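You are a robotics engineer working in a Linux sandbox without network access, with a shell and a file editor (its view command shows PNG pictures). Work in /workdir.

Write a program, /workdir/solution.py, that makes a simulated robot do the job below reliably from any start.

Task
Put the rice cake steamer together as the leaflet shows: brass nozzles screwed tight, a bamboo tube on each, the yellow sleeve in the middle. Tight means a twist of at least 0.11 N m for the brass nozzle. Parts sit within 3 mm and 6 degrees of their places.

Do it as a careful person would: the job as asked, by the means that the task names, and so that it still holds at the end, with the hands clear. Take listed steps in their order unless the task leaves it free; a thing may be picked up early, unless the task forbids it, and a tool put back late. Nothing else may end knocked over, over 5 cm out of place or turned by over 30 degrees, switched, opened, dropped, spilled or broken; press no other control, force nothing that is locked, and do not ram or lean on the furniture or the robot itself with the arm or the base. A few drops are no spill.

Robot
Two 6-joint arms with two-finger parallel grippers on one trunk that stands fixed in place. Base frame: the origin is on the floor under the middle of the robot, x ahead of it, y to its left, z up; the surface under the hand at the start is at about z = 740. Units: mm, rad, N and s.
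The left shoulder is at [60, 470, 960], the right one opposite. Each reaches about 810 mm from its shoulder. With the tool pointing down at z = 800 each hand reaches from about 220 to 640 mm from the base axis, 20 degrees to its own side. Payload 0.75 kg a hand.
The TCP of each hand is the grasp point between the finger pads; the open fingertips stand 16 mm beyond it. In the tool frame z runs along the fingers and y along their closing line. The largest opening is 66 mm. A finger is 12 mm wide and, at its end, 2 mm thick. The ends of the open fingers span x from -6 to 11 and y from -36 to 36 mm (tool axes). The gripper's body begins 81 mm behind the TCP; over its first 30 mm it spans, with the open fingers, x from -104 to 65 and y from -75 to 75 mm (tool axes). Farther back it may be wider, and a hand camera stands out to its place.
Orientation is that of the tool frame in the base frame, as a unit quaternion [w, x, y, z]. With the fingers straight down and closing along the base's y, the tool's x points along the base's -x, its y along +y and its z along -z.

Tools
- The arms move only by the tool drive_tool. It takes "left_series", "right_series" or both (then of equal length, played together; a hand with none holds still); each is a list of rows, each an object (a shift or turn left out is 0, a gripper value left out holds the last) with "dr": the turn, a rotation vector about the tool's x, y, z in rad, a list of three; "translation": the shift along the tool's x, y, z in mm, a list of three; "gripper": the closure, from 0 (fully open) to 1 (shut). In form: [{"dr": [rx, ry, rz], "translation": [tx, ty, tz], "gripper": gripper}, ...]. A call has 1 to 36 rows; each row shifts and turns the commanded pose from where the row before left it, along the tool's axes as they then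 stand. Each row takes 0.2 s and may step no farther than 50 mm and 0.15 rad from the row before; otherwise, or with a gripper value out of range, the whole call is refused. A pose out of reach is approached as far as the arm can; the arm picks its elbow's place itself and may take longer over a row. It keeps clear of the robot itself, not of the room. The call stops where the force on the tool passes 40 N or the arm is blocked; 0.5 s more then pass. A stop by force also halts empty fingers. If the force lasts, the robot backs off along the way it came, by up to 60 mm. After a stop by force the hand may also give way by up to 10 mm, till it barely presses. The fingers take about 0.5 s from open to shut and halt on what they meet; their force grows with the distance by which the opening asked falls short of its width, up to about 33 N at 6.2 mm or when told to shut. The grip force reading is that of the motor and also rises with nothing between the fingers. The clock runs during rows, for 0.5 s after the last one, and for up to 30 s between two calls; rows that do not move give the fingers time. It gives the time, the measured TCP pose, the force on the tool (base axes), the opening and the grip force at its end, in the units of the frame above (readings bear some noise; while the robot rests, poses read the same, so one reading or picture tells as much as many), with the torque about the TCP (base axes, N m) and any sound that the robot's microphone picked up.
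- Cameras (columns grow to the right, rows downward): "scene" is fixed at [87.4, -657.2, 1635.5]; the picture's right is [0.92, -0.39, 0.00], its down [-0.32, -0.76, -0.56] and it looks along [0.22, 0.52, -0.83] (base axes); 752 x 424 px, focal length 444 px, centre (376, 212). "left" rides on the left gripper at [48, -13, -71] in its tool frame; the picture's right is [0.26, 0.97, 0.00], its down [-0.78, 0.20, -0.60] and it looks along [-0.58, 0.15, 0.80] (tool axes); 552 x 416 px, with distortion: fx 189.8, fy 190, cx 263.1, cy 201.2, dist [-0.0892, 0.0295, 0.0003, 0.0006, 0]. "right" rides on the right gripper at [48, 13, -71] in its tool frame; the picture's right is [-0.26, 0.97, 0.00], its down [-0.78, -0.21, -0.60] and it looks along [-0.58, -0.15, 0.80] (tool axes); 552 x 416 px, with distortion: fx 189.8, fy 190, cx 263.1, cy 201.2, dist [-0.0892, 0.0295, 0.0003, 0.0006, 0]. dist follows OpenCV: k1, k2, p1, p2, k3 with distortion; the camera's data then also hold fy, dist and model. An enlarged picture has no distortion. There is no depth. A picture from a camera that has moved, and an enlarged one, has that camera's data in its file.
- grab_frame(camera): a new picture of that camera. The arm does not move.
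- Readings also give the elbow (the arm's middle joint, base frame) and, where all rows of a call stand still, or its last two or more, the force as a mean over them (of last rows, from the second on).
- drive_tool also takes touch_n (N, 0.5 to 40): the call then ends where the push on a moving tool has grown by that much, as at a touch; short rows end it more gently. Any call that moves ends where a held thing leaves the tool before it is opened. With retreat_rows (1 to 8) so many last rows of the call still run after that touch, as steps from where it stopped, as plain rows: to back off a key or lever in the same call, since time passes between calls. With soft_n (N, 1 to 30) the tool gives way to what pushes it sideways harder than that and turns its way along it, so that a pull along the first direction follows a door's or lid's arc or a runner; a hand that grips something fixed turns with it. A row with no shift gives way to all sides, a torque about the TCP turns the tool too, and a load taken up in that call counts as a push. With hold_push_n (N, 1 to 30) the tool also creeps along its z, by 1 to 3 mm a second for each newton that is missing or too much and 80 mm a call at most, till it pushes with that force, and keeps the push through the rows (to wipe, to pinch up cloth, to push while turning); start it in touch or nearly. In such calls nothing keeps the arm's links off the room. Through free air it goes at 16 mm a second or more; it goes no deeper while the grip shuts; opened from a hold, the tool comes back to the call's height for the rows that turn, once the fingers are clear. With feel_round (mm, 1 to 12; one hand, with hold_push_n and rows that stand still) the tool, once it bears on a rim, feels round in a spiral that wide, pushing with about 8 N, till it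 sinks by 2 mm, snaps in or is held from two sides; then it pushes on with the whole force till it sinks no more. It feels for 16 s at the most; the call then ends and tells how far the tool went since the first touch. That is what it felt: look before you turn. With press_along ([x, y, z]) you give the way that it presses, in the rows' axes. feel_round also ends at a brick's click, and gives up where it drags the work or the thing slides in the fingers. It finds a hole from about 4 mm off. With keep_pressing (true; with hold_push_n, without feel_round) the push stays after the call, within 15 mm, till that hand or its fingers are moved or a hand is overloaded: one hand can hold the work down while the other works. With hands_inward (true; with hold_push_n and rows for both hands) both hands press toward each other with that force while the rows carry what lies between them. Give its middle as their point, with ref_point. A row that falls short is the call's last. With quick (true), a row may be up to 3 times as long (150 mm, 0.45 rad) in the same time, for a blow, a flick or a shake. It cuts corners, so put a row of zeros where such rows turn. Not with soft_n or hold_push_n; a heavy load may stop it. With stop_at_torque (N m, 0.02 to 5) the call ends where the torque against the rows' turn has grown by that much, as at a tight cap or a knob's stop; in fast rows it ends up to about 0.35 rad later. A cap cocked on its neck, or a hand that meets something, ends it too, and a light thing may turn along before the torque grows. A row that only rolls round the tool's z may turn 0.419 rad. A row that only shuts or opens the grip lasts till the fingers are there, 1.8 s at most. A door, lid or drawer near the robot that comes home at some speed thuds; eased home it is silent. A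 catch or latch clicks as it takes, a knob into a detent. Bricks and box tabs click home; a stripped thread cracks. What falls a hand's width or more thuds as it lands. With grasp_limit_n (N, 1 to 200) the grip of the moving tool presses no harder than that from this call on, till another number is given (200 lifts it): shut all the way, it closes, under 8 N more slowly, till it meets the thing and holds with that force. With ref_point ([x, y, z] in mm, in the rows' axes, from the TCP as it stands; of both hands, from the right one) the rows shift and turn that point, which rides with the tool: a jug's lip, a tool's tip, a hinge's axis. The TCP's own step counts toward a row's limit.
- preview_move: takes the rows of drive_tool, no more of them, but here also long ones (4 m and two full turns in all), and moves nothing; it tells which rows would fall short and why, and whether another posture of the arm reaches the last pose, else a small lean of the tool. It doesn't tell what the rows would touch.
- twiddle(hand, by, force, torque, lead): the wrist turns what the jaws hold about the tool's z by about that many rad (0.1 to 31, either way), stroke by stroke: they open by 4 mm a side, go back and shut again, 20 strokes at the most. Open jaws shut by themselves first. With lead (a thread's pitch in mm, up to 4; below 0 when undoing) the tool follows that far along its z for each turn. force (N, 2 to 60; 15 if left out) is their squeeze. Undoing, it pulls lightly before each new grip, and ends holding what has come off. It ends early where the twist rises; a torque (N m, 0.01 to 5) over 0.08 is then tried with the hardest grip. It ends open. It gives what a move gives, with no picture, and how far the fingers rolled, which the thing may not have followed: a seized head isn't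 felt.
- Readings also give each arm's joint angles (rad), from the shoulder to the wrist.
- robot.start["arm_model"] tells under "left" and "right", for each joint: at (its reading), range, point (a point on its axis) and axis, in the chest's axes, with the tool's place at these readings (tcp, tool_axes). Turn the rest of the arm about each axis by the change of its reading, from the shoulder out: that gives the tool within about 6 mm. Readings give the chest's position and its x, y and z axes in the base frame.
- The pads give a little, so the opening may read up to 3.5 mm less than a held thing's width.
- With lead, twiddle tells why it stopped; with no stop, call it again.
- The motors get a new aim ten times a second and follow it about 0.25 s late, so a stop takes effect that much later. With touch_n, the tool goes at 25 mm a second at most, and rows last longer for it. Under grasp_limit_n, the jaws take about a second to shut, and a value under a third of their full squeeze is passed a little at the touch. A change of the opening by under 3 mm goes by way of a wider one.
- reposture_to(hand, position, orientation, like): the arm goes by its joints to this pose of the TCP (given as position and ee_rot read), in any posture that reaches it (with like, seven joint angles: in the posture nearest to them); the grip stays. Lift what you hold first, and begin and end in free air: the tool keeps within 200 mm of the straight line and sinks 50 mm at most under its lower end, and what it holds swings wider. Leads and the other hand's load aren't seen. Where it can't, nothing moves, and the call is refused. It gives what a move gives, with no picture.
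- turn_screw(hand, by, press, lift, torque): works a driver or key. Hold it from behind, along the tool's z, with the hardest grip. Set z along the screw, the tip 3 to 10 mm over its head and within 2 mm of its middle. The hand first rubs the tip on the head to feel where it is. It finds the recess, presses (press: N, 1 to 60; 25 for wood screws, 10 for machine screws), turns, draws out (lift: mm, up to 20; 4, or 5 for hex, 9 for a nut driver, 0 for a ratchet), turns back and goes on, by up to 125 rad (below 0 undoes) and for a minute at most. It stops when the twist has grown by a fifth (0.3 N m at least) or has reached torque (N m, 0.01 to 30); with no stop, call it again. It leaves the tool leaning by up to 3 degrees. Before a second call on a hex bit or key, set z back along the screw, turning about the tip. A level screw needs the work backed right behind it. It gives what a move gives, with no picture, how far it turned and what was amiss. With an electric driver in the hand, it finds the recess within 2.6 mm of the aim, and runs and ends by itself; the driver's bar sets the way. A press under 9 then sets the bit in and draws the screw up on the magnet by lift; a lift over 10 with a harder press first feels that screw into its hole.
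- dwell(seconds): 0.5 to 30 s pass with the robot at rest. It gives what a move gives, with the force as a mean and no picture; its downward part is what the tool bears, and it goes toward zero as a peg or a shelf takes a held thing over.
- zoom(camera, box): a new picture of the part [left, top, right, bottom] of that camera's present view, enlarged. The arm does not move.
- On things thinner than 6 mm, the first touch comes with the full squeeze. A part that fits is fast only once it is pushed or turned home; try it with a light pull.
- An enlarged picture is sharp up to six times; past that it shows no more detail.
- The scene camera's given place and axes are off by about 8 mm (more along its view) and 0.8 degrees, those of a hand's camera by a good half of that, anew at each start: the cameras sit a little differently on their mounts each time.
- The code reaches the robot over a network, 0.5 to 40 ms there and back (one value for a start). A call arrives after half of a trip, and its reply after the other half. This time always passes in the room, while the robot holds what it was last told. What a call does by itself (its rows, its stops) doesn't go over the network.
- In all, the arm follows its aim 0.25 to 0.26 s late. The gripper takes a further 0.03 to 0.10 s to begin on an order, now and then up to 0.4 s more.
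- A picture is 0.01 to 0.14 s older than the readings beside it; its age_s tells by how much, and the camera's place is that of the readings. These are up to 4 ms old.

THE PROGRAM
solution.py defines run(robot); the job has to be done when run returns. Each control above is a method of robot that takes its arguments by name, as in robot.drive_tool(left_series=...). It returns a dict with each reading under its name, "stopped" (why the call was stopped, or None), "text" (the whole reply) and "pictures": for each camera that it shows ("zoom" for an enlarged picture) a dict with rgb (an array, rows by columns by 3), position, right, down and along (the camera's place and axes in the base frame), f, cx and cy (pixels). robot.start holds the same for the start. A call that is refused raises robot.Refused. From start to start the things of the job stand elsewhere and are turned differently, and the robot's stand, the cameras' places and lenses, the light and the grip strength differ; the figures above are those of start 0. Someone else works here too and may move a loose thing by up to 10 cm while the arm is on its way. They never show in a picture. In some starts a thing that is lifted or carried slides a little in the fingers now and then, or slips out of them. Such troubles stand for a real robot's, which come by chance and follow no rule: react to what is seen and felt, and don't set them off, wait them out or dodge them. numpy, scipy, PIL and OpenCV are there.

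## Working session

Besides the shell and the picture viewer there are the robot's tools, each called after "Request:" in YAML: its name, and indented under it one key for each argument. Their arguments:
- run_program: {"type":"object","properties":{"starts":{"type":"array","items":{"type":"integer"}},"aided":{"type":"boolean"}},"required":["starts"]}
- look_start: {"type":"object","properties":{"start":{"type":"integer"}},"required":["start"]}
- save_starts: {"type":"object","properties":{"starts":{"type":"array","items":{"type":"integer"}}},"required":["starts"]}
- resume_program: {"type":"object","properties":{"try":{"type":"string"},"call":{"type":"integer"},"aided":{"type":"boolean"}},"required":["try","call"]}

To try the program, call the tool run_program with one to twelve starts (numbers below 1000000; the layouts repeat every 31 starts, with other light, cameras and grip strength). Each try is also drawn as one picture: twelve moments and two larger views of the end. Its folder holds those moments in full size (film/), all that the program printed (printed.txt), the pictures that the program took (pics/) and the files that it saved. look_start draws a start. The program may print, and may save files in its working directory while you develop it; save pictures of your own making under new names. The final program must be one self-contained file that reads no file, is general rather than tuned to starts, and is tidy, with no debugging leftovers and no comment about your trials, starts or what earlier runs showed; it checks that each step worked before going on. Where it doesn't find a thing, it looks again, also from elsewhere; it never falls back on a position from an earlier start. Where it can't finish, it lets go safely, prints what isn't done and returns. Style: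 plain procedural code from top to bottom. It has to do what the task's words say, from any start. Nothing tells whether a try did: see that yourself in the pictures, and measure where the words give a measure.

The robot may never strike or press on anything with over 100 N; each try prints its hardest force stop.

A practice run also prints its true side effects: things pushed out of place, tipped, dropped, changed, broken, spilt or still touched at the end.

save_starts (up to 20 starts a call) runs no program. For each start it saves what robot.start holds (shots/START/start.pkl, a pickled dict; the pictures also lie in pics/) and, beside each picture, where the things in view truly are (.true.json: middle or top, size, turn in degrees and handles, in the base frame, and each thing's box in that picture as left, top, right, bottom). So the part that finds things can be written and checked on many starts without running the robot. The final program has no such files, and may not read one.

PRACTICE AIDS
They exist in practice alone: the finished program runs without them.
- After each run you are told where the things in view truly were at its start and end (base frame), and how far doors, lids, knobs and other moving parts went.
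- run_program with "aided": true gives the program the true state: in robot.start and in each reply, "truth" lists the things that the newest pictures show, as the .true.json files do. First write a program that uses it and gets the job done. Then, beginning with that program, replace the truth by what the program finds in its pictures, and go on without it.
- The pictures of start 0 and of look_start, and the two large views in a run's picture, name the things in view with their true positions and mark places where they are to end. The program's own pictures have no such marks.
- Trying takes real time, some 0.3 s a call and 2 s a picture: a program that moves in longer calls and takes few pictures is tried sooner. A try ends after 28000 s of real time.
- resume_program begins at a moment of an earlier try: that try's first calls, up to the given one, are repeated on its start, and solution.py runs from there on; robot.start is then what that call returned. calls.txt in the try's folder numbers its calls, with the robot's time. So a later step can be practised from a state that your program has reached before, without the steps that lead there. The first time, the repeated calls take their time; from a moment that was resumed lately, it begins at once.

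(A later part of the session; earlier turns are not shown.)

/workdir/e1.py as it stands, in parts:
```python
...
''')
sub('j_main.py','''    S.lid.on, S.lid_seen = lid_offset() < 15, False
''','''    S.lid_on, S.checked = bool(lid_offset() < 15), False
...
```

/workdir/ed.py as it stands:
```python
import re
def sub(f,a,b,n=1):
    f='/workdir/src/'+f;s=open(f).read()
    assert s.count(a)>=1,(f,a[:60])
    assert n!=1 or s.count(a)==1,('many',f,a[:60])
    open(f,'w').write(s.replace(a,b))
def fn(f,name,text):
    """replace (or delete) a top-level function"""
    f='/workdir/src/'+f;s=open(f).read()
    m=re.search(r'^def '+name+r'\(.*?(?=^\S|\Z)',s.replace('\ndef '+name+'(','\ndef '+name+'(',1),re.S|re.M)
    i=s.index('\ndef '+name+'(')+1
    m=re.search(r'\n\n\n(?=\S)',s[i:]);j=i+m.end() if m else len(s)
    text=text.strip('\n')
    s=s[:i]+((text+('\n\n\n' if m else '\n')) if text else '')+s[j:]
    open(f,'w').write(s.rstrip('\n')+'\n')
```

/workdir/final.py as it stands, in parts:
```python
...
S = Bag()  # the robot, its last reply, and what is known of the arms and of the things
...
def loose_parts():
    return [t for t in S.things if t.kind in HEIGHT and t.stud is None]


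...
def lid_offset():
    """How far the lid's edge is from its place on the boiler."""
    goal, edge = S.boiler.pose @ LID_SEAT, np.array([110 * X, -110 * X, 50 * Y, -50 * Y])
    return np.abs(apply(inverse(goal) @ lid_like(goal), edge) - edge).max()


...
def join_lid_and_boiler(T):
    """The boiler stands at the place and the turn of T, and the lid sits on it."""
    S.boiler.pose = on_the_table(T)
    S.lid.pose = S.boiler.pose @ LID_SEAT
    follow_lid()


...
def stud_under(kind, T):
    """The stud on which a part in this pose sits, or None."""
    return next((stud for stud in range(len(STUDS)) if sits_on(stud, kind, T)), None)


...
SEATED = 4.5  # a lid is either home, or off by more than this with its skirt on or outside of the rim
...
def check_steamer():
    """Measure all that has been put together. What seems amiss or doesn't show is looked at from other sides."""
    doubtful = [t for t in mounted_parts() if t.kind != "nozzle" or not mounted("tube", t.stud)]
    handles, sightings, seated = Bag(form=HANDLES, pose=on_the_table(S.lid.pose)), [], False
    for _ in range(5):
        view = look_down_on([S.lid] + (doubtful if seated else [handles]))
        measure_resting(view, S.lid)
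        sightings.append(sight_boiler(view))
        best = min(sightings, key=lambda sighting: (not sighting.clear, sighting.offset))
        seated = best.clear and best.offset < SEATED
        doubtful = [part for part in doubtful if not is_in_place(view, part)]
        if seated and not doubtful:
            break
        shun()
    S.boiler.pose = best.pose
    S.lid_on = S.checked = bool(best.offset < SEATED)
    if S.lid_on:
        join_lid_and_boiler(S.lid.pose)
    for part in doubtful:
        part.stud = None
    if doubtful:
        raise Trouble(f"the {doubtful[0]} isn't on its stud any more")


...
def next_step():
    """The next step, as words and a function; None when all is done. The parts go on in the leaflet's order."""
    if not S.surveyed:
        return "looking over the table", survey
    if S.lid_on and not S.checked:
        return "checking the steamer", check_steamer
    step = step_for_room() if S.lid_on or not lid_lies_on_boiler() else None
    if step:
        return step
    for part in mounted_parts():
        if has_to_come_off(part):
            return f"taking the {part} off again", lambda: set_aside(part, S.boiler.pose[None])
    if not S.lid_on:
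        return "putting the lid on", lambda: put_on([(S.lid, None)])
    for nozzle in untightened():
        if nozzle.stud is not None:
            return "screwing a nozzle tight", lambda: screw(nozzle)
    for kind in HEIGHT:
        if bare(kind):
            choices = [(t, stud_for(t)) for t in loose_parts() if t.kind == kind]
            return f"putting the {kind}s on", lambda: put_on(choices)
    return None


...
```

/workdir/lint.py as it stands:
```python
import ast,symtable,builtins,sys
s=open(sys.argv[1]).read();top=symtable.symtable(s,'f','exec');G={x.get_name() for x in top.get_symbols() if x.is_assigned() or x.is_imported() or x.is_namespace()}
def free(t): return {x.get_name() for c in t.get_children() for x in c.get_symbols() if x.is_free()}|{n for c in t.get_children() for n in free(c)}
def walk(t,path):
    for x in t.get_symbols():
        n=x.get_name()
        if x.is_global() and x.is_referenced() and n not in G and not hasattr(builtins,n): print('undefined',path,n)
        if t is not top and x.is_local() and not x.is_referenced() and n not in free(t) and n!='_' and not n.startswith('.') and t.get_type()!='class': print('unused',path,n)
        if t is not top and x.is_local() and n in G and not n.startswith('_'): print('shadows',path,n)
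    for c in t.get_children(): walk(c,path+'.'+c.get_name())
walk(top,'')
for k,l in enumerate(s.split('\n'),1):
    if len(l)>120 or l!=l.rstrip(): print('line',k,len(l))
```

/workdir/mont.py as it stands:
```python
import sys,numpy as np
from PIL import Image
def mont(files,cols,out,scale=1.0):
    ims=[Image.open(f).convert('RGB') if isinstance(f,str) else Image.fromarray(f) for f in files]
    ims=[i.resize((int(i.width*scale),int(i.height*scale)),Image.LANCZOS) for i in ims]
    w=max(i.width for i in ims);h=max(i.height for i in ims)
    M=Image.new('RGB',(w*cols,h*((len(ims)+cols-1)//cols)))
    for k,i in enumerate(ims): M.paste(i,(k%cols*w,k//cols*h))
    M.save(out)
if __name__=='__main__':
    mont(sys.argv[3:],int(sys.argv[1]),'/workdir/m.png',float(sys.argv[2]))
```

```bash
cd /workdir; python - <<'E'
from ed import *
sub('j_main.py',"    if S.lid_on and not S.checked:\n","    if S.lid_on and (not S.checked or lid_offset() > SEATED):\n")
sub('j_main.py',"""        join_lid_and_boiler(S.lid.pose)
    for part in doubtful:
""","""        join_lid_and_boiler(S.lid.pose)
    for part in loose_parts():
        part.stud = stud_under(part.kind, part.pose)
    for part in doubtful:
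""")
E
cat src/*.py > solution.py; python lint.py solution.py | grep -v "^unused\|^shadows"; cp solution.py final.py; python -c "import solution"; awk 'length>120' solution.py | wc -l; grep -n -i "truth\|open(\|pickle\|trial\|debug" solution.py; sed -n 1,40p solution.py
```

```text
0
"""Puts the rice cake steamer together: lid, three screwed nozzles, three tubes, three sleeves.

The hand cameras first calibrate the arms and find the parts. Every part is measured again just
before it is gripped, while it is held, and after it is let go. Lengths are in mm, angles in rad.
"""
from functools import lru_cache
from types import SimpleNamespace as Bag

import cv2
import numpy as np
from scipy.spatial.transform import Rotation

S = Bag()  # the robot, its last reply, and what is known of the arms and of the things
X, Y, Z = np.eye(3)


class Trouble(Exception):
    """A step didn't go as it should."""


# ---------------------------------------------------------------- poses, as 4 x 4 matrices or arrays of them

def unit(v):
    return v / np.linalg.norm(v, axis=-1, keepdims=True)


def length(v):
    return np.linalg.norm(v, axis=-1)


def at(p):
    p = np.asarray(p, float)
    T = np.zeros(p.shape[:-1] + (4, 4)) + np.eye(4)
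    T[..., :3, 3] = p
    return T


def about(axis, angle):
    """A turn about X, Y or Z."""
    k = int(np.argmax(axis))
```

Request:
run_program:
  starts: [21,22,23,24]
  aided: false

```text
start 21: the program ran to its end; ended at 1033 s after 819 calls; force stops 0; side effects: none; picture: runs/035_start21/film.png
truly, at the start (base frame, mm): steamer boiler middle [517.0, -4.0, 772.0], turned -180.0 degrees; steamer lid middle [519.0, 390.0, 764.0], turned -98.0 degrees; bamboo tube middle [441.0, -309.0, 805.0], turned -90.0 degrees; red rattan sleeve middle [334.0, -94.0, 767.0], turned -145.0 degrees; bamboo tube middle [347.0, -15.0, 795.0], turned -82.0 degrees; yellow rattan sleeve middle [438.0, -423.0, 759.0], turned 4.0 degrees; bamboo tube middle [531.0, -104.0, 795.0], turned -10.0 degrees; green rattan sleeve middle [513.0, -395.0, 767.0], turned -18.0 degrees; brass nozzle middle [512.0, 166.0, 757.0], turned 144.0 degrees; brass nozzle middle [581.0, 137.0, 757.0], turned 65.0 degrees; brass nozzle middle [351.0, 162.0, 757.0], turned -99.0 degrees; tube board middle [489.0, -251.0, 756.0], turned -91.0 degrees; nozzle board middle [476.0, 328.0, 756.0], turned -89.0 degrees
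truly, at the end (base frame, mm): steamer boiler middle [394.0, -3.0, 772.0], turned -113.0 degrees; steamer lid middle [394.0, -3.0, 811.0], turned -113.0 degrees; bamboo tube middle [366.0, -67.0, 875.0], turned -44.0 degrees; red rattan sleeve middle [420.0, 62.0, 848.0], turned -106.0 degrees; bamboo tube middle [394.0, -2.0, 875.0], turned -66.0 degrees; yellow rattan sleeve middle [394.0, -1.0, 848.0], turned -125.0 degrees; bamboo tube middle [421.0, 62.0, 875.0], turned 23.0 degrees; green rattan sleeve middle [366.0, -67.0, 848.0], turned 41.0 degrees; brass nozzle middle [366.0, -67.0, 826.0], turned 109.0 degrees; brass nozzle middle [422.0, 62.0, 826.0], turned 45.0 degrees; brass nozzle middle [394.0, -3.0, 826.0], turned -111.0 degrees; nozzle board middle [476.0, 328.0, 756.0], turned -89.0 degrees; tube board middle [489.0, -251.0, 756.0], turned -91.0 degrees
The steamer is put together.

start 22: the program ran to its end; ended at 968 s after 775 calls; force stops 0; side effects: none; picture: runs/035_start22/film.png
truly, at the start (base frame, mm): steamer boiler middle [490.0, -75.0, 772.0], turned -90.0 degrees; steamer lid middle [471.0, 219.0, 764.0], turned -90.0 degrees; bamboo tube middle [320.0, -193.0, 795.0], turned -20.0 degrees; red rattan sleeve middle [473.0, -282.0, 777.0], turned 67.0 degrees; bamboo tube middle [402.0, -102.0, 795.0], turned -54.0 degrees; yellow rattan sleeve middle [350.0, -285.0, 777.0], turned -108.0 degrees; bamboo tube middle [315.0, -133.0, 795.0], turned -64.0 degrees; green rattan sleeve middle [433.0, -358.0, 777.0], turned 28.0 degrees; brass nozzle middle [308.0, 346.0, 767.0], turned -100.0 degrees; brass nozzle middle [278.0, 100.0, 757.0], turned 155.0 degrees; brass nozzle middle [307.0,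 13.0, 757.0], turned 14.0 degrees; nozzle board middle [431.0, 220.0, 756.0], turned -90.0 degrees; tube board middle [397.0, -387.0, 756.0], turned -87.0 degrees; steamer leaflet middle [720.0, -63.0, 873.0], turned -101.0 degrees
truly, at the end (base frame, mm): steamer boiler middle [406.0, -41.0, 772.0], turned -89.0 degrees; steamer lid middle [406.0, -40.0, 811.0], turned -90.0 degrees; bamboo tube middle [406.0, -40.0, 875.0], turned 21.0 degrees; red rattan sleeve middle [407.0, 29.0, 848.0], turned 94.0 degrees; bamboo tube middle [405.0, -110.0, 875.0], turned -25.0 degrees; yellow rattan sleeve middle [407.0, -39.0, 848.0], turned -72.0 degrees; bamboo tube middle [406.0, 30.0, 875.0], turned -44.0 degrees; green rattan sleeve middle [405.0, -111.0, 848.0], turned 38.0 degrees; brass nozzle middle [406.0, 30.0, 826.0], turned -132.0 degrees; brass nozzle middle [406.0, -40.0, 826.0], turned -166.0 degrees; brass nozzle middle [406.0, -110.0, 826.0], turned -7.0 degrees; tube board middle [397.0, -387.0, 756.0], turned -87.0 degrees; nozzle board middle [431.0, 220.0, 756.0], turned -90.0 degrees
The steamer is put together.

start 23: the program ran to its end; ended at 1056 s after 871 calls; force stops 0; side effects: none; picture: runs/035_start23/film.png
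truly, at the start (base frame, mm): steamer boiler middle [475.0, -69.0, 772.0], turned -86.0 degrees; steamer lid middle [504.0, 287.0, 764.0], turned 103.0 degrees; bamboo tube middle [379.0, -13.0, 795.0], turned 83.0 degrees; red rattan sleeve middle [276.0, 41.0, 767.0], turned 32.0 degrees; bamboo tube middle [411.0, -311.0, 805.0], turned -7.0 degrees; yellow rattan sleeve middle [393.0, -446.0, 777.0], turned -80.0 degrees; bamboo tube middle [562.0, -250.0, 795.0], turned 108.0 degrees; green rattan sleeve middle [270.0, -276.0, 767.0], turned 44.0 degrees; brass nozzle middle [303.0, 344.0, 765.0], turned 169.0 degrees; brass nozzle middle [344.0, 198.0, 767.0], turned 69.0 degrees; brass nozzle middle [291.0, -69.0, 757.0], turned -105.0 degrees; nozzle board middle [458.0, 260.0, 756.0], turned -78.0 degrees; tube board middle [398.0, -358.0, 756.0], turned -91.0 degrees; steamer leaflet middle [752.0, -23.0, 873.0], turned -87.0 degrees
truly, at the end (base frame, mm): steamer boiler middle [393.0, -25.0, 772.0], turned -88.0 degrees; steamer lid middle [393.0, -24.0, 811.0], turned 92.0 degrees; bamboo tube middle [393.0, -25.0, 875.0], turned 94.0 degrees; red rattan sleeve middle [391.0, 47.0, 848.0], turned -48.0 degrees; bamboo tube middle [395.0, -94.0, 875.0], turned -7.0 degrees; yellow rattan sleeve middle [394.0, -24.0, 848.0], turned -11.0 degrees; bamboo tube middle [392.0, 46.0, 875.0], turned 168.0 degrees; green rattan sleeve middle [395.0, -94.0, 848.0], turned 12.0 degrees; brass nozzle middle [391.0, 46.0, 826.0], turned -86.0 degrees; brass nozzle middle [393.0, -24.0, 826.0], turned 59.0 degrees; brass nozzle middle [395.0, -94.0, 826.0], turned -113.0 degrees; tube board middle [399.0, -358.0, 756.0], turned -91.0 degrees; nozzle board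 middle [458.0, 260.0, 756.0], turned -78.0 degrees
The steamer is put together.

start 24: the program ran to its end; ended at 1607 s after 1101 calls; force stops 0; side effects: pb lid on the floor; picture: runs/035_start24/film.png
truly, at the start (base frame, mm): steamer boiler middle [559.0, 25.0, 772.0], turned -81.0 degrees; steamer lid middle [395.0, 163.0, 762.0], turned -93.0 degrees; bamboo tube middle [592.0, -210.0, 795.0], turned -50.0 degrees; red rattan sleeve middle [322.0, -29.0, 767.0], turned 58.0 degrees; bamboo tube middle [560.0, -398.0, 795.0], turned 114.0 degrees; yellow rattan sleeve middle [426.0, -105.0, 767.0], turned -106.0 degrees; bamboo tube middle [353.0, -389.0, 795.0], turned -10.0 degrees; green rattan sleeve middle [474.0, -344.0, 777.0], turned 50.0 degrees; brass nozzle middle [325.0, 357.0, 757.0], turned -66.0 degrees; brass nozzle middle [412.0, 460.0, 767.0], turned -73.0 degrees; brass nozzle middle [405.0, -13.0, 757.0], turned -67.0 degrees; tube board middle [460.0, -255.0, 756.0], turned -90.0 degrees; nozzle board middle [474.0, 327.0, 756.0], turned -89.0 degrees
truly, at the end (base frame, mm): steamer boiler middle [407.0, 26.0, 772.0], turned -81.0 degrees; steamer lid middle [243.0, 233.0, 14.0], turned -61.0 degrees; bamboo tube middle [592.0, -210.0, 795.0], turned -50.0 degrees; red rattan sleeve middle [322.0, -29.0, 767.0], turned 58.0 degrees; bamboo tube middle [560.0, -398.0, 795.0], turned 114.0 degrees; yellow rattan sleeve middle [420.0, -181.0, 777.0], turned -107.0 degrees; bamboo tube middle [353.0, -389.0, 795.0], turned -10.0 degrees; green rattan sleeve middle [474.0, -344.0, 777.0], turned 50.0 degrees; brass nozzle middle [325.0, 357.0, 757.0], turned -66.0 degrees; brass nozzle middle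 [412.0, 460.0, 767.0], turned -73.0 degrees; brass nozzle middle [389.0, -287.0, 767.0], turned -87.0 degrees; nozzle board middle [474.0, 327.0, 756.0], turned -89.0 degrees; tube board middle [460.0, -255.0, 756.0], turned -90.0 degrees
While putting the lid on: the lid isn't seen where it should be.
While putting the lid on: the lid isn't seen where it should be.
While putting the lid on: the lid isn't seen where it should be.
While putting the lid on: the lid isn't seen where it should be.
While putting the lid on: the lid isn't seen where it should be.
While putting the lid on: the lid isn't seen where it should be.
While putting the lid on: the lid isn't seen where it should be.
While putting the lid on: the lid isn't seen where it should be.
While putting the lid on: the lid isn't seen where it should be.
While putting the lid on: the lid isn't seen where it should be.
While putting the lid on: the lid isn't seen where it should be.
While putting the lid on: the lid isn't seen where it should be.
While putting the lid on: the lid isn't seen where it should be.
While checking the steamer: the lid isn't seen where it should be.
While checking the steamer: the lid isn't seen where it should be.
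Not done: a red sleeve isn't on, a green sleeve isn't on, a yellow sleeve isn't on, a bamboo tube isn't on, a bamboo tube isn't on, a bamboo tube isn't on, a brass nozzle isn't on, a brass nozzle isn't on, a brass nozzle isn't on.
```

View /workdir/runs/035_start24/film.png

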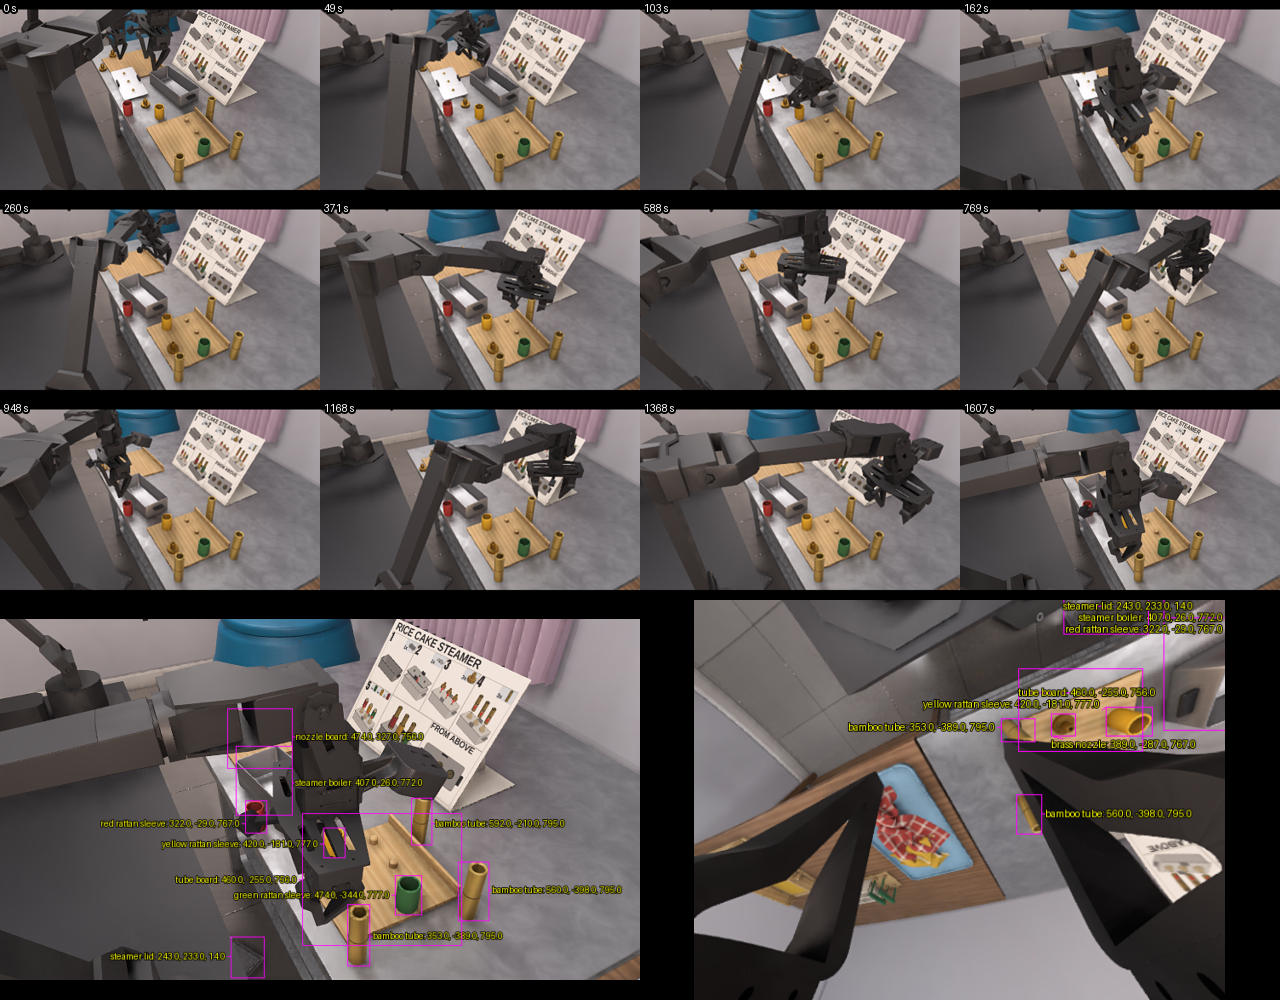

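```bash
cd /workdir; ls runs/035_start24 runs/035_start24/film; ls runs/035_start24/pics | wc -l; ls runs/035_start24/pics | grep png | head -150 | tr '\n' ' '; head -130 runs/035_start24/calls.txt | tail -70 | tr '\n' ';'
```

```text
runs/035_start24:
calls.txt
film
film.png
pics
printed.txt
solution.py

runs/035_start24/film:
00_0s.png
01_49s.png
02_103s.png
03_162s.png
04_260s.png
05_371s.png
06_588s.png
07_769s.png
08_948s.png
09_1168s.png
10_1368s.png
11_1607s.png
648
000_left.png 000_right.png 000_scene.png 005_left.png 008_left.png 012_left.png 015_left.png 019_left.png 023_left.png 026_left.png 030_left.png 033_left.png 037_left.png 041_right.png 044_right.png 048_right.png 051_right.png 055_right.png 059_right.png 062_right.png 066_right.png 069_right.png 073_right.png 080_zoom.png 093_zoom.png 1001_right.png 1004_right.png 1009_right.png 1013_right.png 1016_right.png 1019_right.png 1024_zoom.png 1029_left.png 1032_left.png 1035_left.png 1038_left.png 103_zoom.png 1041_left.png 1044_left.png 1047_left.png 1050_left.png 1053_left.png 1057_left.png 1061_right.png 1064_right.png 1067_right.png 1070_right.png 1073_right.png 1076_right.png 1080_right.png 1085_right.png 1088_right.png 1091_right.png 1094_zoom.png 1099_left.png 1102_left.png 1105_left.png 1109_left.png 1112_left.png 1115_left.png 1118_left.png 111_zoom.png 1121_left.png 1124_left.png 1127_left.png 1130_right.png 1133_right.png 1136_right.png 1139_right.png 1142_right.png 1145_right.png 1148_right.png 1151_right.png 1154_right.png 1157_right.png 1161_zoom.png 120_zoom.png 130_zoom.png 137_zoom.png 159_zoom.png 164_zoom.png 172_left.png 176_left.png 179_left.png 182_left.png 185_left.png 189_left.png 192_left.png 195_left.png 199_left.png 202_left.png 206_right.png 209_right.png 213_right.png 216_right.png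 219_right.png 222_right.png 226_right.png 229_right.png 232_right.png 235_right.png 240_zoom.png 246_left.png 250_left.png 253_left.png 256_left.png 259_left.png 262_left.png 266_left.png 269_left.png 272_left.png 275_left.png 280_right.png 283_right.png 286_right.png 289_right.png 292_right.png 296_right.png 299_right.png 302_right.png 305_right.png 308_right.png 314_zoom.png 319_left.png 322_left.png 325_left.png 329_left.png 332_left.png 335_left.png 338_left.png 341_left.png 345_left.png 348_left.png 352_right.png 355_right.png 360_right.png 363_right.png 367_right.png 370_right.png 373_right.png 376_right.png 379_right.png 382_right.png 388_zoom.png 393_left.png 396_left.png 399_left.png 402_left.png 406_left.png 409_left.png 61 77.5 s grab_frame;62 97.6 s drive_tool;63 102.9 s drive_tool;64 103.9 s drive_tool;65 104.9 s dwell;66 104.9 s zoom;67 106.9 s drive_tool;68 107.8 s drive_tool;69 108.7 s drive_tool;70 109.7 s drive_tool;71 110.6 s drive_tool;72 111.5 s drive_tool;73 112.7 s drive_tool;74 114.4 s drive_tool;75 115.3 s drive_tool;76 116.3 s dwell;77 116.4 s zoom;78 117.3 s drive_tool;79 118.2 s drive_tool;80 119.2 s drive_tool;81 120.1 s drive_tool;82 121.0 s drive_tool;83 122.0 s drive_tool;84 123.9 s drive_tool;85 124.9 s dwell;86 124.9 s zoom;87 128.4 s drive_tool;88 129.4 s drive_tool;89 134.1 s drive_tool;90 135.2 s drive_tool;91 136.3 s dwell;92 136.3 s zoom;93 138.1 s drive_tool;94 139.0 s drive_tool;95 139.9 s drive_tool;96 142.1 s drive_tool;97 145.4 s drive_tool;98 147.3 s drive_tool;99 148.4 s dwell;100 148.4 s zoom;101 149.3 s drive_tool;102 150.3 s drive_tool;103 151.2 s drive_tool;104 152.1 s drive_tool;105 153.1 s drive_tool;106 154.0 s drive_tool;107 155.7 s drive_tool;108 156.8 s dwell;109 156.8 s zoom;110 159.0 s drive_tool;111 162.1 s drive_tool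;112 163.1 s drive_tool;113 167.6 s drive_tool;114 168.6 s dwell;115 168.6 s zoom;116 169.6 s drive_tool;117 170.5 s drive_tool;118 172.7 s drive_tool;119 173.6 s drive_tool;120 174.5 s drive_tool;121 175.5 s drive_tool;122 180.2 s drive_tool;123 181.3 s drive_tool;124 182.2 s drive_tool;125 183.2 s drive_tool;126 184.1 s drive_tool;127 185.0 s drive_tool;128 186.0 s drive_tool;129 187.7 s drive_tool;130 189.9 s drive_tool;
```

```bash
cd /workdir; sed -n 130,150p runs/035_start24/calls.txt | tr '\n' ';'; p=runs/035_start24; python mont.py 3 0.8 $p/film/03_162s.png $p/pics/130_zoom.png $p/pics/137_zoom.png $p/pics/159_zoom.png $p/pics/164_zoom.png $p/pics/172_left.png; cat src/h_plan.py
```

```text
130 189.9 s drive_tool;131 191.3 s drive_tool;132 195.7 s drive_tool;133 196.7 s dwell;134 196.7 s zoom;135 197.8 s drive_tool;136 202.7 s drive_tool;137 203.7 s drive_tool;138 204.7 s dwell;139 204.7 s zoom;140 205.8 s drive_tool;141 206.7 s drive_tool;142 210.4 s drive_tool;143 211.4 s drive_tool;144 214.2 s drive_tool;145 215.2 s dwell;146 215.2 s grab_frame;147 217.3 s drive_tool;148 218.4 s dwell;149 218.4 s grab_frame;150 220.6 s drive_tool;

# ---------------------------------------------------------------- choosing grips and places

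# Where a thing is gripped (y and heights), how far beyond the TCP that point lies in the fingers (depths),
# the tool's leans in degrees with the best one first, and the thickness between the pads.
GRIPS = {
    "boiler": Bag(y=54, heights=(50,), depths=(8,), leans=(0, 12, 24, 35), size=2),
    "lid": Bag(y=TAB_Y, heights=(PLATE + 11,), depths=(8,), leans=(0, 10, 20, 30), size=7),
    "nozzle": Bag(heights=(24.5,), depths=(8,), leans=(0, 10, 20, 30, -10, -20, -30, 60, 75, 90), size=18),
    "tube": Bag(heights=(88, 62), depths=(0, 9), leans=(35, 0, 15, 25, 45, 55, 65, 90), size=28),
    "sleeve": Bag(heights=(40, 28), depths=(0, 9), leans=(40, 0, 15, 28, 50, 60, 90), size=38),
}
# The height over its seat at which a thing meets what it goes on.
ENTRY = {"lid": SKIRT, "nozzle": STUD_TOP - PLATE - THREAD, "tube": HEIGHT["nozzle"] - DISC_TOP,
         "sleeve": HEIGHT["tube"]}
HOVER, OPEN_WIDE, OPEN_NARROW = 14.0, 24.0, 16.0
UPRIGHT_REACH, LEANING_REACH = 572.0, 650.0  # from a shoulder, with the tool straight down and with it leaning


def grips(kind, slides=(0,), headings=(0,)):
    """Tool poses in a thing's frame, each with a cost."""
    g = GRIPS[kind]
    sides, headings = ((0,), headings) if kind in HEIGHT else ((g.y, -g.y), (0, np.pi))
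    x, y, height, depth, lean, heading = grid(slides, sides, g.heights, g.depths, g.leans, headings).T
    poses = pointing(np.c_[x, y, height], heading, np.radians(lean)) @ at(-depth[:, None] * Z)
    cost = np.abs(lean - g.leans[0]) / 20 + 0.7 * (lean < 0) + np.abs(x) / 30
    return poses, cost + (height != g.heights[0]) + 0.4 * (depth != g.depths[0])


def alike(kind, T, flips=False):
    """All the poses that put a thing in the same place."""
    if kind not in HEIGHT:
        return T @ about(Z, np.array([0, np.pi]))
    T = at(place(T)) @ about(Z, np.arctan2(T[1, 2], T[0, 2])) @ about(Y, tilt_of(T))
    poses = T @ about(Z, np.radians(np.arange(0, 360, 10)))
    if kind != "nozzle" and flips and tilt_of(T) > 1:
        return np.vstack([poses, poses @ at(HEIGHT[kind] * Z) @ about(X, np.pi)])
    return poses


def costs(kind, poses, spare, around, lift, wanted=None):
    """The cost of holding a thing, for each hand, grip and pose of the thing."""
    tools = grips(kind)[0]
    table = np.full((len(SIDE), len(tools), len(poses)), np.inf)
    for h, g in np.argwhere(np.ones(table.shape[:2]) if wanted is None else wanted):
        table[h, g] = awkwardness(list(SIDE)[h], poses @ tools[g], GRIPS[kind].size + spare, around, lift)
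    return table


def hanging_poses(lid):
    """A banked lid swings toward level about its upper tab as the fingers shut.

    Gives the poses that it may then have, and their costs for each grip."""
    bank = np.arcsin(lid.pose[2, 1])
    swings, tab = np.arange(0, min(abs(bank), 0.45) + 0.01, 0.2), np.array([0, np.sign(bank) * TAB_Y, PLATE + 11])
    on_upper_tab = grips("lid")[0][:, 1, 3, None] * bank > 0
    poses = lid.pose @ at(tab) @ about(X, -np.sign(bank) * swings) @ at(-tab)
    return poses, np.where(on_upper_tab | (swings == 0), 8 * swings, np.inf)


def pick_options(thing):
    others = beside(thing)
    around = surroundings(others)
    starts, extra = hanging_poses(thing) if thing is S.lid else (alike(thing.kind, thing.pose, True), 0)
    table = costs(thing.kind, starts, OPEN_WIDE, around, 100) + grips(thing.kind)[1][:, None] + extra
    return Bag(thing=thing, around=around, heights=height_map(others, [TRAVEL_MARGIN]), starts=starts, costs=table)


@lru_cache(64)
def lone_picks(kind, numbers):
    """The tool poses that could pick a part if it stood alone; numbers holds its pose."""
    starts = alike(kind, np.reshape(numbers, (4, 4)), True)
    g, k = np.nonzero(np.isfinite(costs(kind, starts, OPEN_WIDE, surroundings([]), 100)).any(0))
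    return starts[k] @ grips(kind)[0][g]


def barred(kind, pose, boiler):
    """Whether the steamer, once built on this boiler, would leave the hands no way to a part."""
    if length((apply(pose, HEIGHT[kind] / 2 * Z) - place(boiler))[:2]) > 300:
        return False
    picks, cloud = lone_picks(kind, tuple(pose.flat)), hand_cloud(GRIPS[kind].size + OPEN_WIDE)[::2]
    for k in range(min(len(picks), 12)):
        points = np.abs(apply(inverse(boiler) @ picks[k::12], cloud))
        hits = (points < (145, 70, 100)).all(-1) | (points < (100, 32, 120 if kind == "nozzle" else 205)).all(-1)
        if not hits.any(1).all():
            return False
    return len(picks) > 0


def best_way(picks, goals, put_costs):
    """The cheapest pair of a pick and a put that the same grip joins by a clear route, or None."""
    thing, options = picks.thing, []
    tools = grips(thing.kind)[0]
    for h, g in np.argwhere(np.isfinite(picks.costs.min(2) + put_costs.min(2))):
        hand, total = list(SIDE)[h], picks.costs[h, g][:, None] + put_costs[h, g]
        turning = np.abs(backward(hand, picks.starts @ tools[g])[:, None] - backward(hand, goals @ tools[g]))
        total = total + 0.12 * np.nan_to_num(turning).sum(2)
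        for i, j in zip(*np.unravel_index(np.argsort(total, None)[:12:4], total.shape)):
            options.append(Bag(cost=total[i, j], hand=hand, thing=thing, grip=tools[g],
                               start=picks.starts[i], goal=goals[j]))
    for way in sorted(options, key=lambda way: way.cost)[:15]:
        cloud = hand_cloud(GRIPS[thing.kind].size, thing, inverse(way.grip))
        if np.isfinite(way.cost) and route(way.hand, way.start @ way.grip, way.goal @ way.grip, picks.heights, cloud):
            return way
    return None


def mounting(thing, stud):
    """Where a thing is to go, on what, and the costs of putting it there. A sleeve may be let go on the way down."""
    kind = thing.kind
    under = {"lid": S.boiler, "nozzle": S.lid, "tube": mounted("nozzle", stud), "sleeve": mounted("tube", stud)}[kind]
    goal = S.boiler.pose @ LID_SEAT if kind == "lid" else seat(kind, stud, False)
    around = surroundings(beside(thing), under if kind == "sleeve" else None)
    goals, tables = [], []
    for drop in (0, 12, 25, 40, 55, 70) if kind == "sleeve" else (0,):
        goals.append(alike(kind, at(drop * Z) @ goal))
        table = costs(kind, goals[-1], OPEN_NARROW, around, ENTRY[kind] - drop + 30)
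        tables.append(table + drop / 12 + 6 * (drop > 40))
    return Bag(stud=stud, under=under, seat=goal, goals=np.vstack(goals), costs=np.dstack(tables))


def way_to_mount(picks, target):
    """way.entry is the height over the goal at which the thing meets what it goes on."""
    way = best_way(picks, target.goals, target.costs)
    if way:
        way.stud, way.under = target.stud, target.under
        way.entry = ENTRY[picks.thing.kind] - (way.goal - target.seat)[2, 3]
    return way


def inset(points):
    """How far points lie within the outline of all that stood on the table at first."""
    return np.array([cv2.pointPolygonTest(S.table, p[:2].tolist(), True) for p in points])


def free_spots(thing, heights, keep_off):
    """Level spots with room round them that lie well away from the points keep_off, and their costs."""
    spots = grid(np.arange(240, 700, 15), np.arange(-600, 620, 15), [0])
    spots[:, 2] = level_at(spots)
    free = lookup(heights, (spots[:, :2] - MAP_CORNER) / FINE)[:, 0] < spots[:, 2] + 1
    free &= np.all([level_at(spots + p) == spots[:, 2] for p in ring(26, 0)[::6, :3]], axis=0)
    free &= length(spots[:, None, :2] - keep_off[:, :2]).min(1) > 120
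    spots = spots[free][inset(spots[free]) > 30]
    taken = np.vstack([apply(t.pose, thing_cloud(t)) for t in but(thing, S.things)])[::5, :2]
    room = np.array([length(taken - p[:2]).min() for p in spots])
    cost = length(spots - place(thing.pose)) / 150 + np.clip(85 - room, 0, None) / 12
    return spots[room > 38], cost[room > 38]


def set_down_poses(picks, spot):
    """A part's poses on a spot and their costs: upright, or else lying; a nozzle drops onto its foot from a slant."""
    kind = picks.thing.kind
    poses = at(spot + 0.5 * Z) @ resting_poses(kind, (0, 38 if kind == "nozzle" else 90), range(0, 360, 10))
    roomy = headroom(picks.heights, poses[1:], thing_cloud(picks.thing))[:, 0] > -3
    poses = np.vstack([alike(kind, poses[0]), poses[1:][roomy]])
    return poses, 4.5 * tilt_of(poses)


def way_aside(picks, path, keep_off=(), target=None):
    """A way to set a part on a free spot, away from the boiler's path and from the things keep_off.

    With a target, the spot is one from which the part can go on to there."""
    thing, kind, best = picks.thing, picks.thing.kind, None
    spots, spot_costs = free_spots(thing, picks.heights, np.vstack([*stud_places(path), *map(corners, keep_off)]))
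    if target:
        spot_costs = spot_costs + length(spots - place(target.seat)) / 200
    least = picks.costs.min() + (target.costs.min() if target else 0)
    wanted, tried = np.isfinite(picks.costs.min(2)), np.full((1, 3), np.inf)
    for k in np.argsort(spot_costs):
        if np.isinf(least) or len(tried) > 60 or (best and best.cost < spot_costs[k] + least + 2.5):
            break
        if length(tried - spots[k]).min() < 35:
            continue
        tried = np.vstack([tried, spots[k]])
        goals, extra = set_down_poses(picks, spots[k])
        way = best_way(picks, goals, costs(kind, goals, OPEN_WIDE, picks.around, 100, wanted) + extra)
        if way:
            rest = way.goal if tilt_of(way.goal) > 1 else goals[0]
            way.under, way.entry, way.onward = None, 0, 0
            if target:
                useful = np.isfinite(target.costs.min(2))
                again = costs(kind, alike(kind, rest, True), OPEN_WIDE, picks.around, 100, useful)
                way.onward = (again.min(2) + target.costs.min(2) + grips(kind)[1]).min()
            elif barred(kind, rest, path[-1]):
                continue
            way.cost += spot_costs[k] + way.onward
            best = way if way.cost < (best.cost if best else np.inf) else best
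    return best


def stud_places(poses):
    return apply(poses, np.outer(STUDS, X))


def stud_reach(poses):
    """How far each stud of a boiler is from each shoulder."""
    return np.stack([length((stud_places(poses) - shoulder(hand))[..., :2]) for hand in SIDE], -1)


def out_of_reach(poses):
    """By how much the studs of a boiler are too far for screwing from straight above."""
    return stud_reach(poses).min(-1).max(-1) - UPRIGHT_REACH


def lid_strain(boiler):
    """What reach alone would cost in carrying the lid onto a boiler that stands so."""
    (tools, cost), lifts = grips("lid"), at(np.outer((0, 50, 100), Z))
    ends = np.vstack([S.lid.pose[None], alike("lid", boiler @ LID_SEAT)])
    strains = [strain(hand, (lifts @ ends[:, None])[:, None] @ tools[:, None]) for hand in SIDE]
    return 0 if S.lid_on else min((cost + pick + np.minimum(*puts)).min() for pick, *puts in strains)


def drag_grips(thing, path):
    """Grips that can slide a thing along a path, cheapest first."""
    slides = (0, -35, 35, -70, 70) if thing is S.boiler else (0,)
    tools, grip_costs = grips(thing.kind, slides, np.radians(range(0, 360, 30)))
    stops = np.vstack([at(60 * Z) @ path[:1], path, at(40 * Z) @ path[-1:]])
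    options = [Bag(hand=hand, thing=thing, start=thing.pose, grip=G, cost=cost) for hand in SIDE
               for G, cost in zip(tools, grip_costs + strain(hand, stops @ tools[:, None])) if np.isfinite(cost)]
    return sorted(options, key=lambda way: way.cost)


def way_to_drag(thing, path):
    others, options, width = but(thing, S.things), drag_grips(thing, path), GRIPS[thing.kind].size + OPEN_WIDE
    stages = (path[:1], surroundings(others)), (path, surroundings([t for t in others if t.stud is None]))
    for way in options:
        way.cost += max(awkwardness(way.hand, poses @ way.grip, width, around, 0).max() for poses, around in stages)
    return min((way for way in options if np.isfinite(way.cost)), key=lambda way: way.cost, default=None)


def steamer_handle():
    """What the boiler is slid by. Tubes keep the hand from the lid's tabs; a round part can't turn the boiler."""
    if not S.lid_on:
        return S.boiler
    tubes = [t for t in mounted_parts() if t.kind == "tube"]
    return (mounted("tube", 1) or mounted("nozzle", 1)) if tubes else S.lid


def slide_path(A, B):
    far, angle = gap(A, B)
    return np.array([between(A, B, share) for share in np.linspace(0, 1, int(far / 15 + angle / 0.12) + 2)])


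def touches(part, poses, margin):
    """Whether a part comes within a margin of a boiler in any of these poses."""
    local = apply(inverse(poses), apply(part.pose, thing_cloud(part)[::4]))
    return (np.abs(local[..., :2]) < np.add((133, 55), margin)).all(-1).any()


def in_the_way(path):
    """The loose parts that the boiler would touch on a path, or would stand too near at its end."""
    return [t for t in loose_parts() if touches(t, path[len(path) // 4:], 12) or touches(t, path[-1], (12, 20))]


def barred_parts(boiler):
    return [t for t in loose_parts() if barred(t.kind, t.pose, boiler)]


def boiler_path(stuck):
    """The path to slide the boiler to where the lid can be put on it, all studs can be screwed from above,
    and the stuck parts are free; or at least nearer to that. None if no place is better than its own."""
    def misfit(T):
        return bool(untightened()) * (10 * (out_of_reach(T) > 0) + np.clip(out_of_reach(T) + 15, 0, None) / 15)

    rim, start = loop(115, 55, 8, 0, spacing=6)[::3, :3], S.boiler.pose
    yaws = [yaw_of(start) % np.pi] if steamer_handle().kind in HEIGHT else np.radians(np.arange(0, 180, 10))
    x, y, yaw = grid(np.arange(280, 620, 8), np.arange(-260, 300, 8), yaws).T
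    turns = (yaw - yaw_of(start) + np.pi / 2) % np.pi - np.pi / 2
    poses = at(np.c_[x, y, 0 * x + start[2, 3]]) @ about(Z, yaw_of(start) + turns)
    gain = misfit(start) + 25 * np.isinf(lid_strain(start)) + 8 * len(stuck) - misfit(poses)
    cost = length(place(poses) - place(start)) / 150 + 0.3 * np.abs(turns) + np.abs(yaw - np.pi / 2) - gain
    cost += np.clip(stud_reach(poses).max((-1, -2)) - LEANING_REACH, 0, None) / 30 + np.where(gain > 0.7, 0, np.inf)
    best, best_cost = None, np.inf
    for k in np.argsort(cost):
        if cost[k] >= best_cost:
            break
        footprint = apply(poses[k], rim)
        overhang = -inset(footprint[::4]).min()
        if any(over(board, footprint, 10).any() for board in S.boards) or overhang > (48 if stuck else 12):
            continue
        total = cost[k] + lid_strain(poses[k]) / 2 + max(0, overhang - 12) / 15
        path = slide_path(start, poses[k]) if total < best_cost else None
        if path is None or any(over(board, apply(path[len(path) // 4:], rim), 5).any() for board in S.boards):
            continue
        blocking = in_the_way(path)
        total += 1.5 * len(blocking)
        if total < best_cost:
            total += min((way.cost for way in drag_grips(S.boiler, path)), default=np.inf) / 2
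        if total < best_cost and not set(blocking) & set(stuck):
            hemmed = set(barred_parts(poses[k])) - set(blocking)
            still_stuck = 8 * len(hemmed & set(stuck))
            total += 1.5 * len(hemmed) + still_stuck
            if total < best_cost and gain[k] - still_stuck > 0.7:
                best, best_cost = path, total
    return best


def showing(hand, width, poses, things):
    """How well a hand's camera would fix the things' places from each tool pose, from 0 to 1 for each of them."""
    view, shown = Bag(**vars(S.arm[hand].blank), width=width), np.zeros(len(poses))
    mask_fingers(view, S.arm[hand].mount)
    for k, T in enumerate(poses):
        view.camera = T @ S.arm[hand].mount
        held = [Bag(form=S.held.form, pose=T @ S.hold)] if S.held else []
        for thing in things:
            count = crossing_edges(view, thing.form, thing.pose, but(thing, but(S.held, S.things)) + held)
            shown[k] += count / (count + 12)
    return shown


def viewpoint(things, hands, poses, extra_costs):
    """Of these hands and tool poses, the pair that gives the best view of the things; None if none gives any."""
    width = opening(hands[0]) if S.held else WIDEST
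    heights, cloud = height_map(but(S.held, S.things), [TRAVEL_MARGIN]), hand_cloud(width, S.held, S.hold)
    clear, options = headroom(heights, poses, cloud)[:, 0] > 20, []
    for hand in hands:
        cost = extra_costs + strain(hand, poses[:, None]) + 0.1 * np.abs(backward(hand, poses) - joints(hand)).sum(1)
        fine = np.flatnonzero(clear & np.isfinite(cost))
        options += [Bag(hand=hand, pose=poses[k], cost=cost[k] - 20 * shown)
                    for k, shown in zip(fine, showing(hand, width, poses[fine], things)) if shown > 0.15]
    options = sorted(options, key=lambda option: option.cost)[:20]
    return next((o for o in options if route(o.hand, tool(o.hand), o.pose, heights, cloud)), None)
```

View /workdir/m.png

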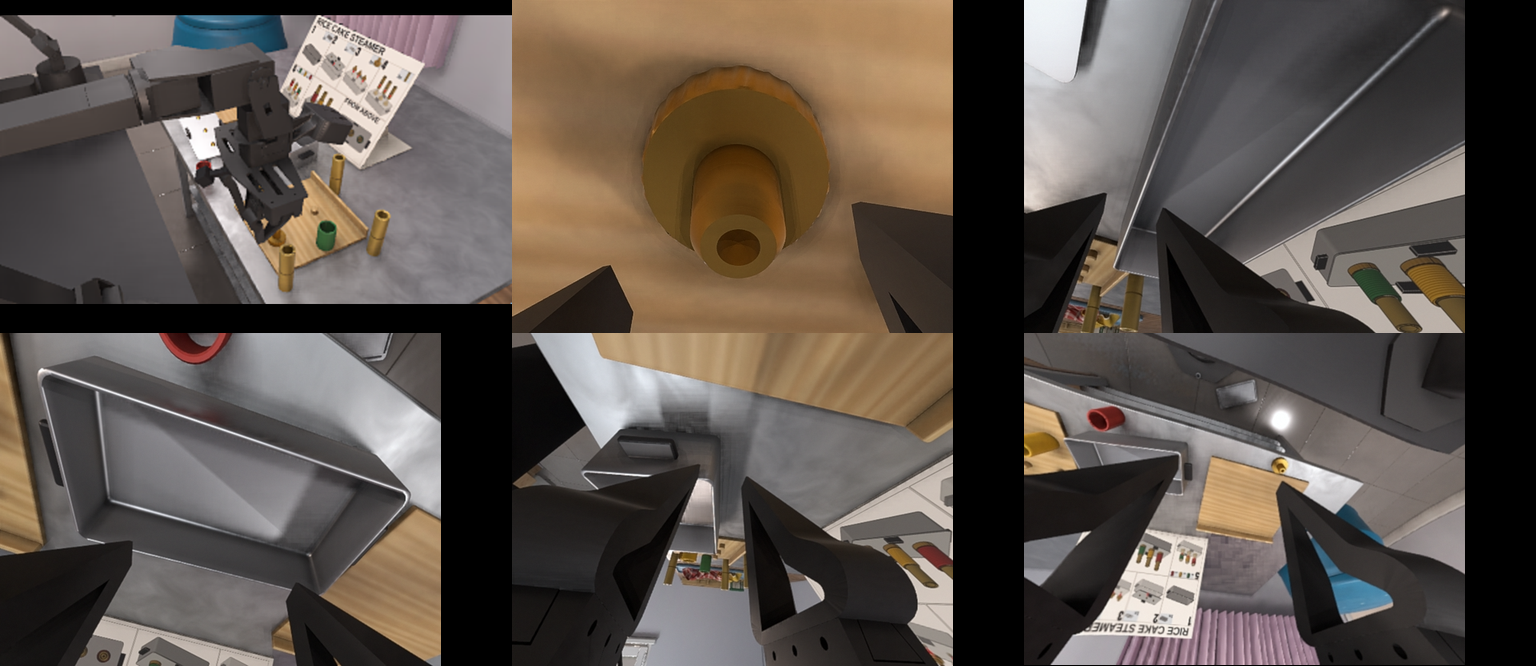

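```bash
cd /workdir; cat t_plan.py par2.sh; cat t_lay.py | head -40; cat off.py
```

```text
# planning only: things jump to their goals
__name__='x';exec(open('t_find.py').read())
def world(s):
    init();tr=truth(s);S.arm={h:Bag(offsets=np.zeros(6),shunned=[],idle_twists=[]) for h in SIDE};S.surveyed=True;S.troubles=0;S.hand='left';S.clutter=[];S.held=S.hold=None;S.checked=False
    for t in S.things+S.boards:
        u=next(u for u in tr if u['name'].endswith(t.kind) and (t.colour or '') in u['name']);tr.remove(u)
        if t.kind in HEIGHT: t.pose=at(u['centre'])@about(Z,D(u['yaw']))@about(Y,D(u['tilt']))@at(-HEIGHT[t.kind]/2*Z)
        else: t.pose=at([*u['centre'][:2],u['foot_top_z'][0]])@about(Z,D(u['yaw']))
        if t.kind in HEIGHT and not u['tilt']: t.pose[2,3]=u['foot_top_z'][0]
        pass
    for t in loose_parts(): straighten(t)
    S.table=cv2.convexHull(np.vstack([corners(t)[:,:2] for t in S.things+S.boards]).astype(np.float32))
def lean(way):
    return f"{np.degrees(np.pi-tilt_of(way.grip)):.0f}"
def carry(way):
    t=way.thing;t.pose=way.goal
    out.append(f"{way.hand[0].upper()}:{t.kind[0]}{lean(way)}"+('' if way.under else f">{place(way.goal)[:2].astype(int)}")+f"({way.cost:.1f})"+(f"drop{ENTRY[t.kind]-way.entry:.0f}" if way.under and ENTRY[t.kind]-way.entry>1 else ''))
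    if t is S.lid: S.lid_on=True;join_lid_and_boiler(t.pose)
    elif way.under: t.stud=way.stud;follow_lid()
def drag(way,goal):
    path=[goal]
    way.thing.pose=path[-1];out.append(f"{way.hand[0].upper()}:drag{lean(way)}x{way.grip[0,3]:.0f}>{place(path[-1])[:2].astype(int)}y{np.degrees(yaw_of(path[-1]))%180:.0f}({way.cost:.1f})")
def screw(n): n.tight=True;follow_lid()
def check_steamer(): S.checked=True
def play():
    global out
    out=[];t0=time.time();lone_picks.cache_clear()
    try:
        for k in range(40):
            st=next_step()
            if not st: break
            st[1]()
        else: out.append('LOOP')
    except Trouble as e: out.append('FAIL '+str(e))
    return f"{time.time()-t0:.0f}s "+' '.join(out)
if sys.argv[0]=='t_plan.py':
  for s in map(int,sys.argv[1:]):
    world(s);print(s,play(),flush=True)
export OMP_NUM_THREADS=1 OPENBLAS_NUM_THREADS=1 OPENCV_FOR_THREADS_NUM=1
python $1 0 1 2 3 4 5 6 7 > a.txt 2>&1 & python $1 8 9 10 11 12 13 14 15 > b.txt 2>&1; wait; cat a.txt b.txt
exec(open('off.py').read())
ims=[]
for s in range(16):
    a=np.full((400,520,3),255,np.uint8);P=lambda p:(int(260-p[1]*.42),int(420-p[0]*.45*.42/.45*1.0-30))
    for h in SIDE: cv2.circle(a,P(shoulder(h)),int(574*.42),(200,200,255),1)
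    th=truth(s);th.sort(key=lambda t:'board' not in t['name'])
    for t in th:
        c=np.array(t['centre'][:2]);n=t['name']
        col={'bamboo':(190,160,60),'brass':(255,120,0),'green':(0,150,0),'red':(220,0,0),'yellow':(240,220,0)}.get(n.split()[0])
        if col and t['tilt']<80: cv2.circle(a,P(c),int(t['size'][1]/2*.42)+1,col,-1);continue
        R=turn(np.radians(t['yaw'])*Z)[:2,:2];q=np.array([[1,1],[1,-1],[-1,-1],[-1,1]])*np.array(t['size'][:2])/2@R.T+c
        cv2.fillPoly(a,[np.array([P(p) for p in q])],col or {'steamer boiler':(90,90,90),'steamer lid':(170,170,200),'steamer leaflet':(220,220,220)}.get(n,(235,210,170)))
    cv2.putText(a,str(s),(5,25),0,.9,(0,0,0),2);cv2.rectangle(a,(0,0),(519,399),(0,0,0));ims.append(a[:330])
mont(ims,4,'m.png',.9)
import glob,json,pickle,sys,time
for _f in sorted(glob.glob('/workdir/src/*.py')): exec(compile(open(_f).read(),_f,'exec'))
from rl import load
from mont import mont
np.set_printoptions(suppress=True,precision=2,linewidth=200)
D=np.radians
SV=[0,1,2,4,5,6,7,8,9,11,14,15]
def draw(view,items,k=1.0,others=(),gam=1):
    a=cv2.resize((255*(view.rgb/255)**gam).astype(np.uint8),None,fx=k,fy=k,interpolation=cv2.INTER_CUBIC)
    a[cv2.resize(view.usable.astype(np.uint8),a.shape[1::-1])==0]//=2
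    for form,T in items:
        p,t=visible_edges(view,form,T,others)
        for u in project(view,p)[0]: cv2.circle(a,tuple(int(v*16) for v in (u+.5)*k-.5),14,(255,0,255),-1,cv2.LINE_AA,4)
    return a
def truth(s):
    th={}
    for c in ['scene','left','right']:
        for t in json.load(open(f'/workdir/shots/{s}/pics/000_{c}.true.json'))['things']: th[(t['name'],tuple(t['centre']))]=t
    out=list(th.values());nb={4:(507,288,-84),6:(420,385,-93),7:(477,439,-84)}.get(s)
    if nb: out.append(dict(name='nozzle board',centre=[*nb[:2],756],yaw=nb[2],tilt=0,size=[270,250,32],foot_top_z=[740,772]))
    return out
def shots_of(d,n=10):
    L=load(d);S.arm={h:Bag(offsets=np.zeros(6)) for h in SIDE};S.reply=L[0][2];raw={h:[] for h in SIDE}
    for nm,k,r in L:
        if 'left_opening' in r: S.reply=r
        h=k.get('camera')
        if nm=='grab_frame' and h in SIDE and len(raw[h])<n: raw[h].append({**r['pictures'][h],"angles": motors(h), "width": opening(h), "tool": read_pose(h)})
    return raw
def surveyed(d,n=10):
    raw=shots_of(d,n)
    for h in SIDE: find_mount(h,raw[h])
    views=[hand_view(h,c) for h in SIDE for c in raw[h]]
    return views,calibrate(views)
def cal(s):
    S.arm,views,spots=pickle.load(open(f'sv{s}.pkl','rb'))
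    for v in views:
        w=make_view({'rgb':v.rgb,'f':1,'cx':0,'cy':0},None,None);v.gx,v.gy,v.faint=w.gx,w.gy,w.faint
    return views,spots
def save(s,views,spots):
    pickle.dump((S.arm,[Bag(**{k:x for k,x in vars(v).items() if k not in('gx','gy')}) for v in views],spots),open(f'sv{s}.pkl','wb'))
def pp(T): return f"{np.round(T[:3,3],1)} z{np.round(np.degrees(T[:2,2]),1)} yaw{np.degrees(np.arctan2(T[1,0],T[0,0])):.1f}"
```

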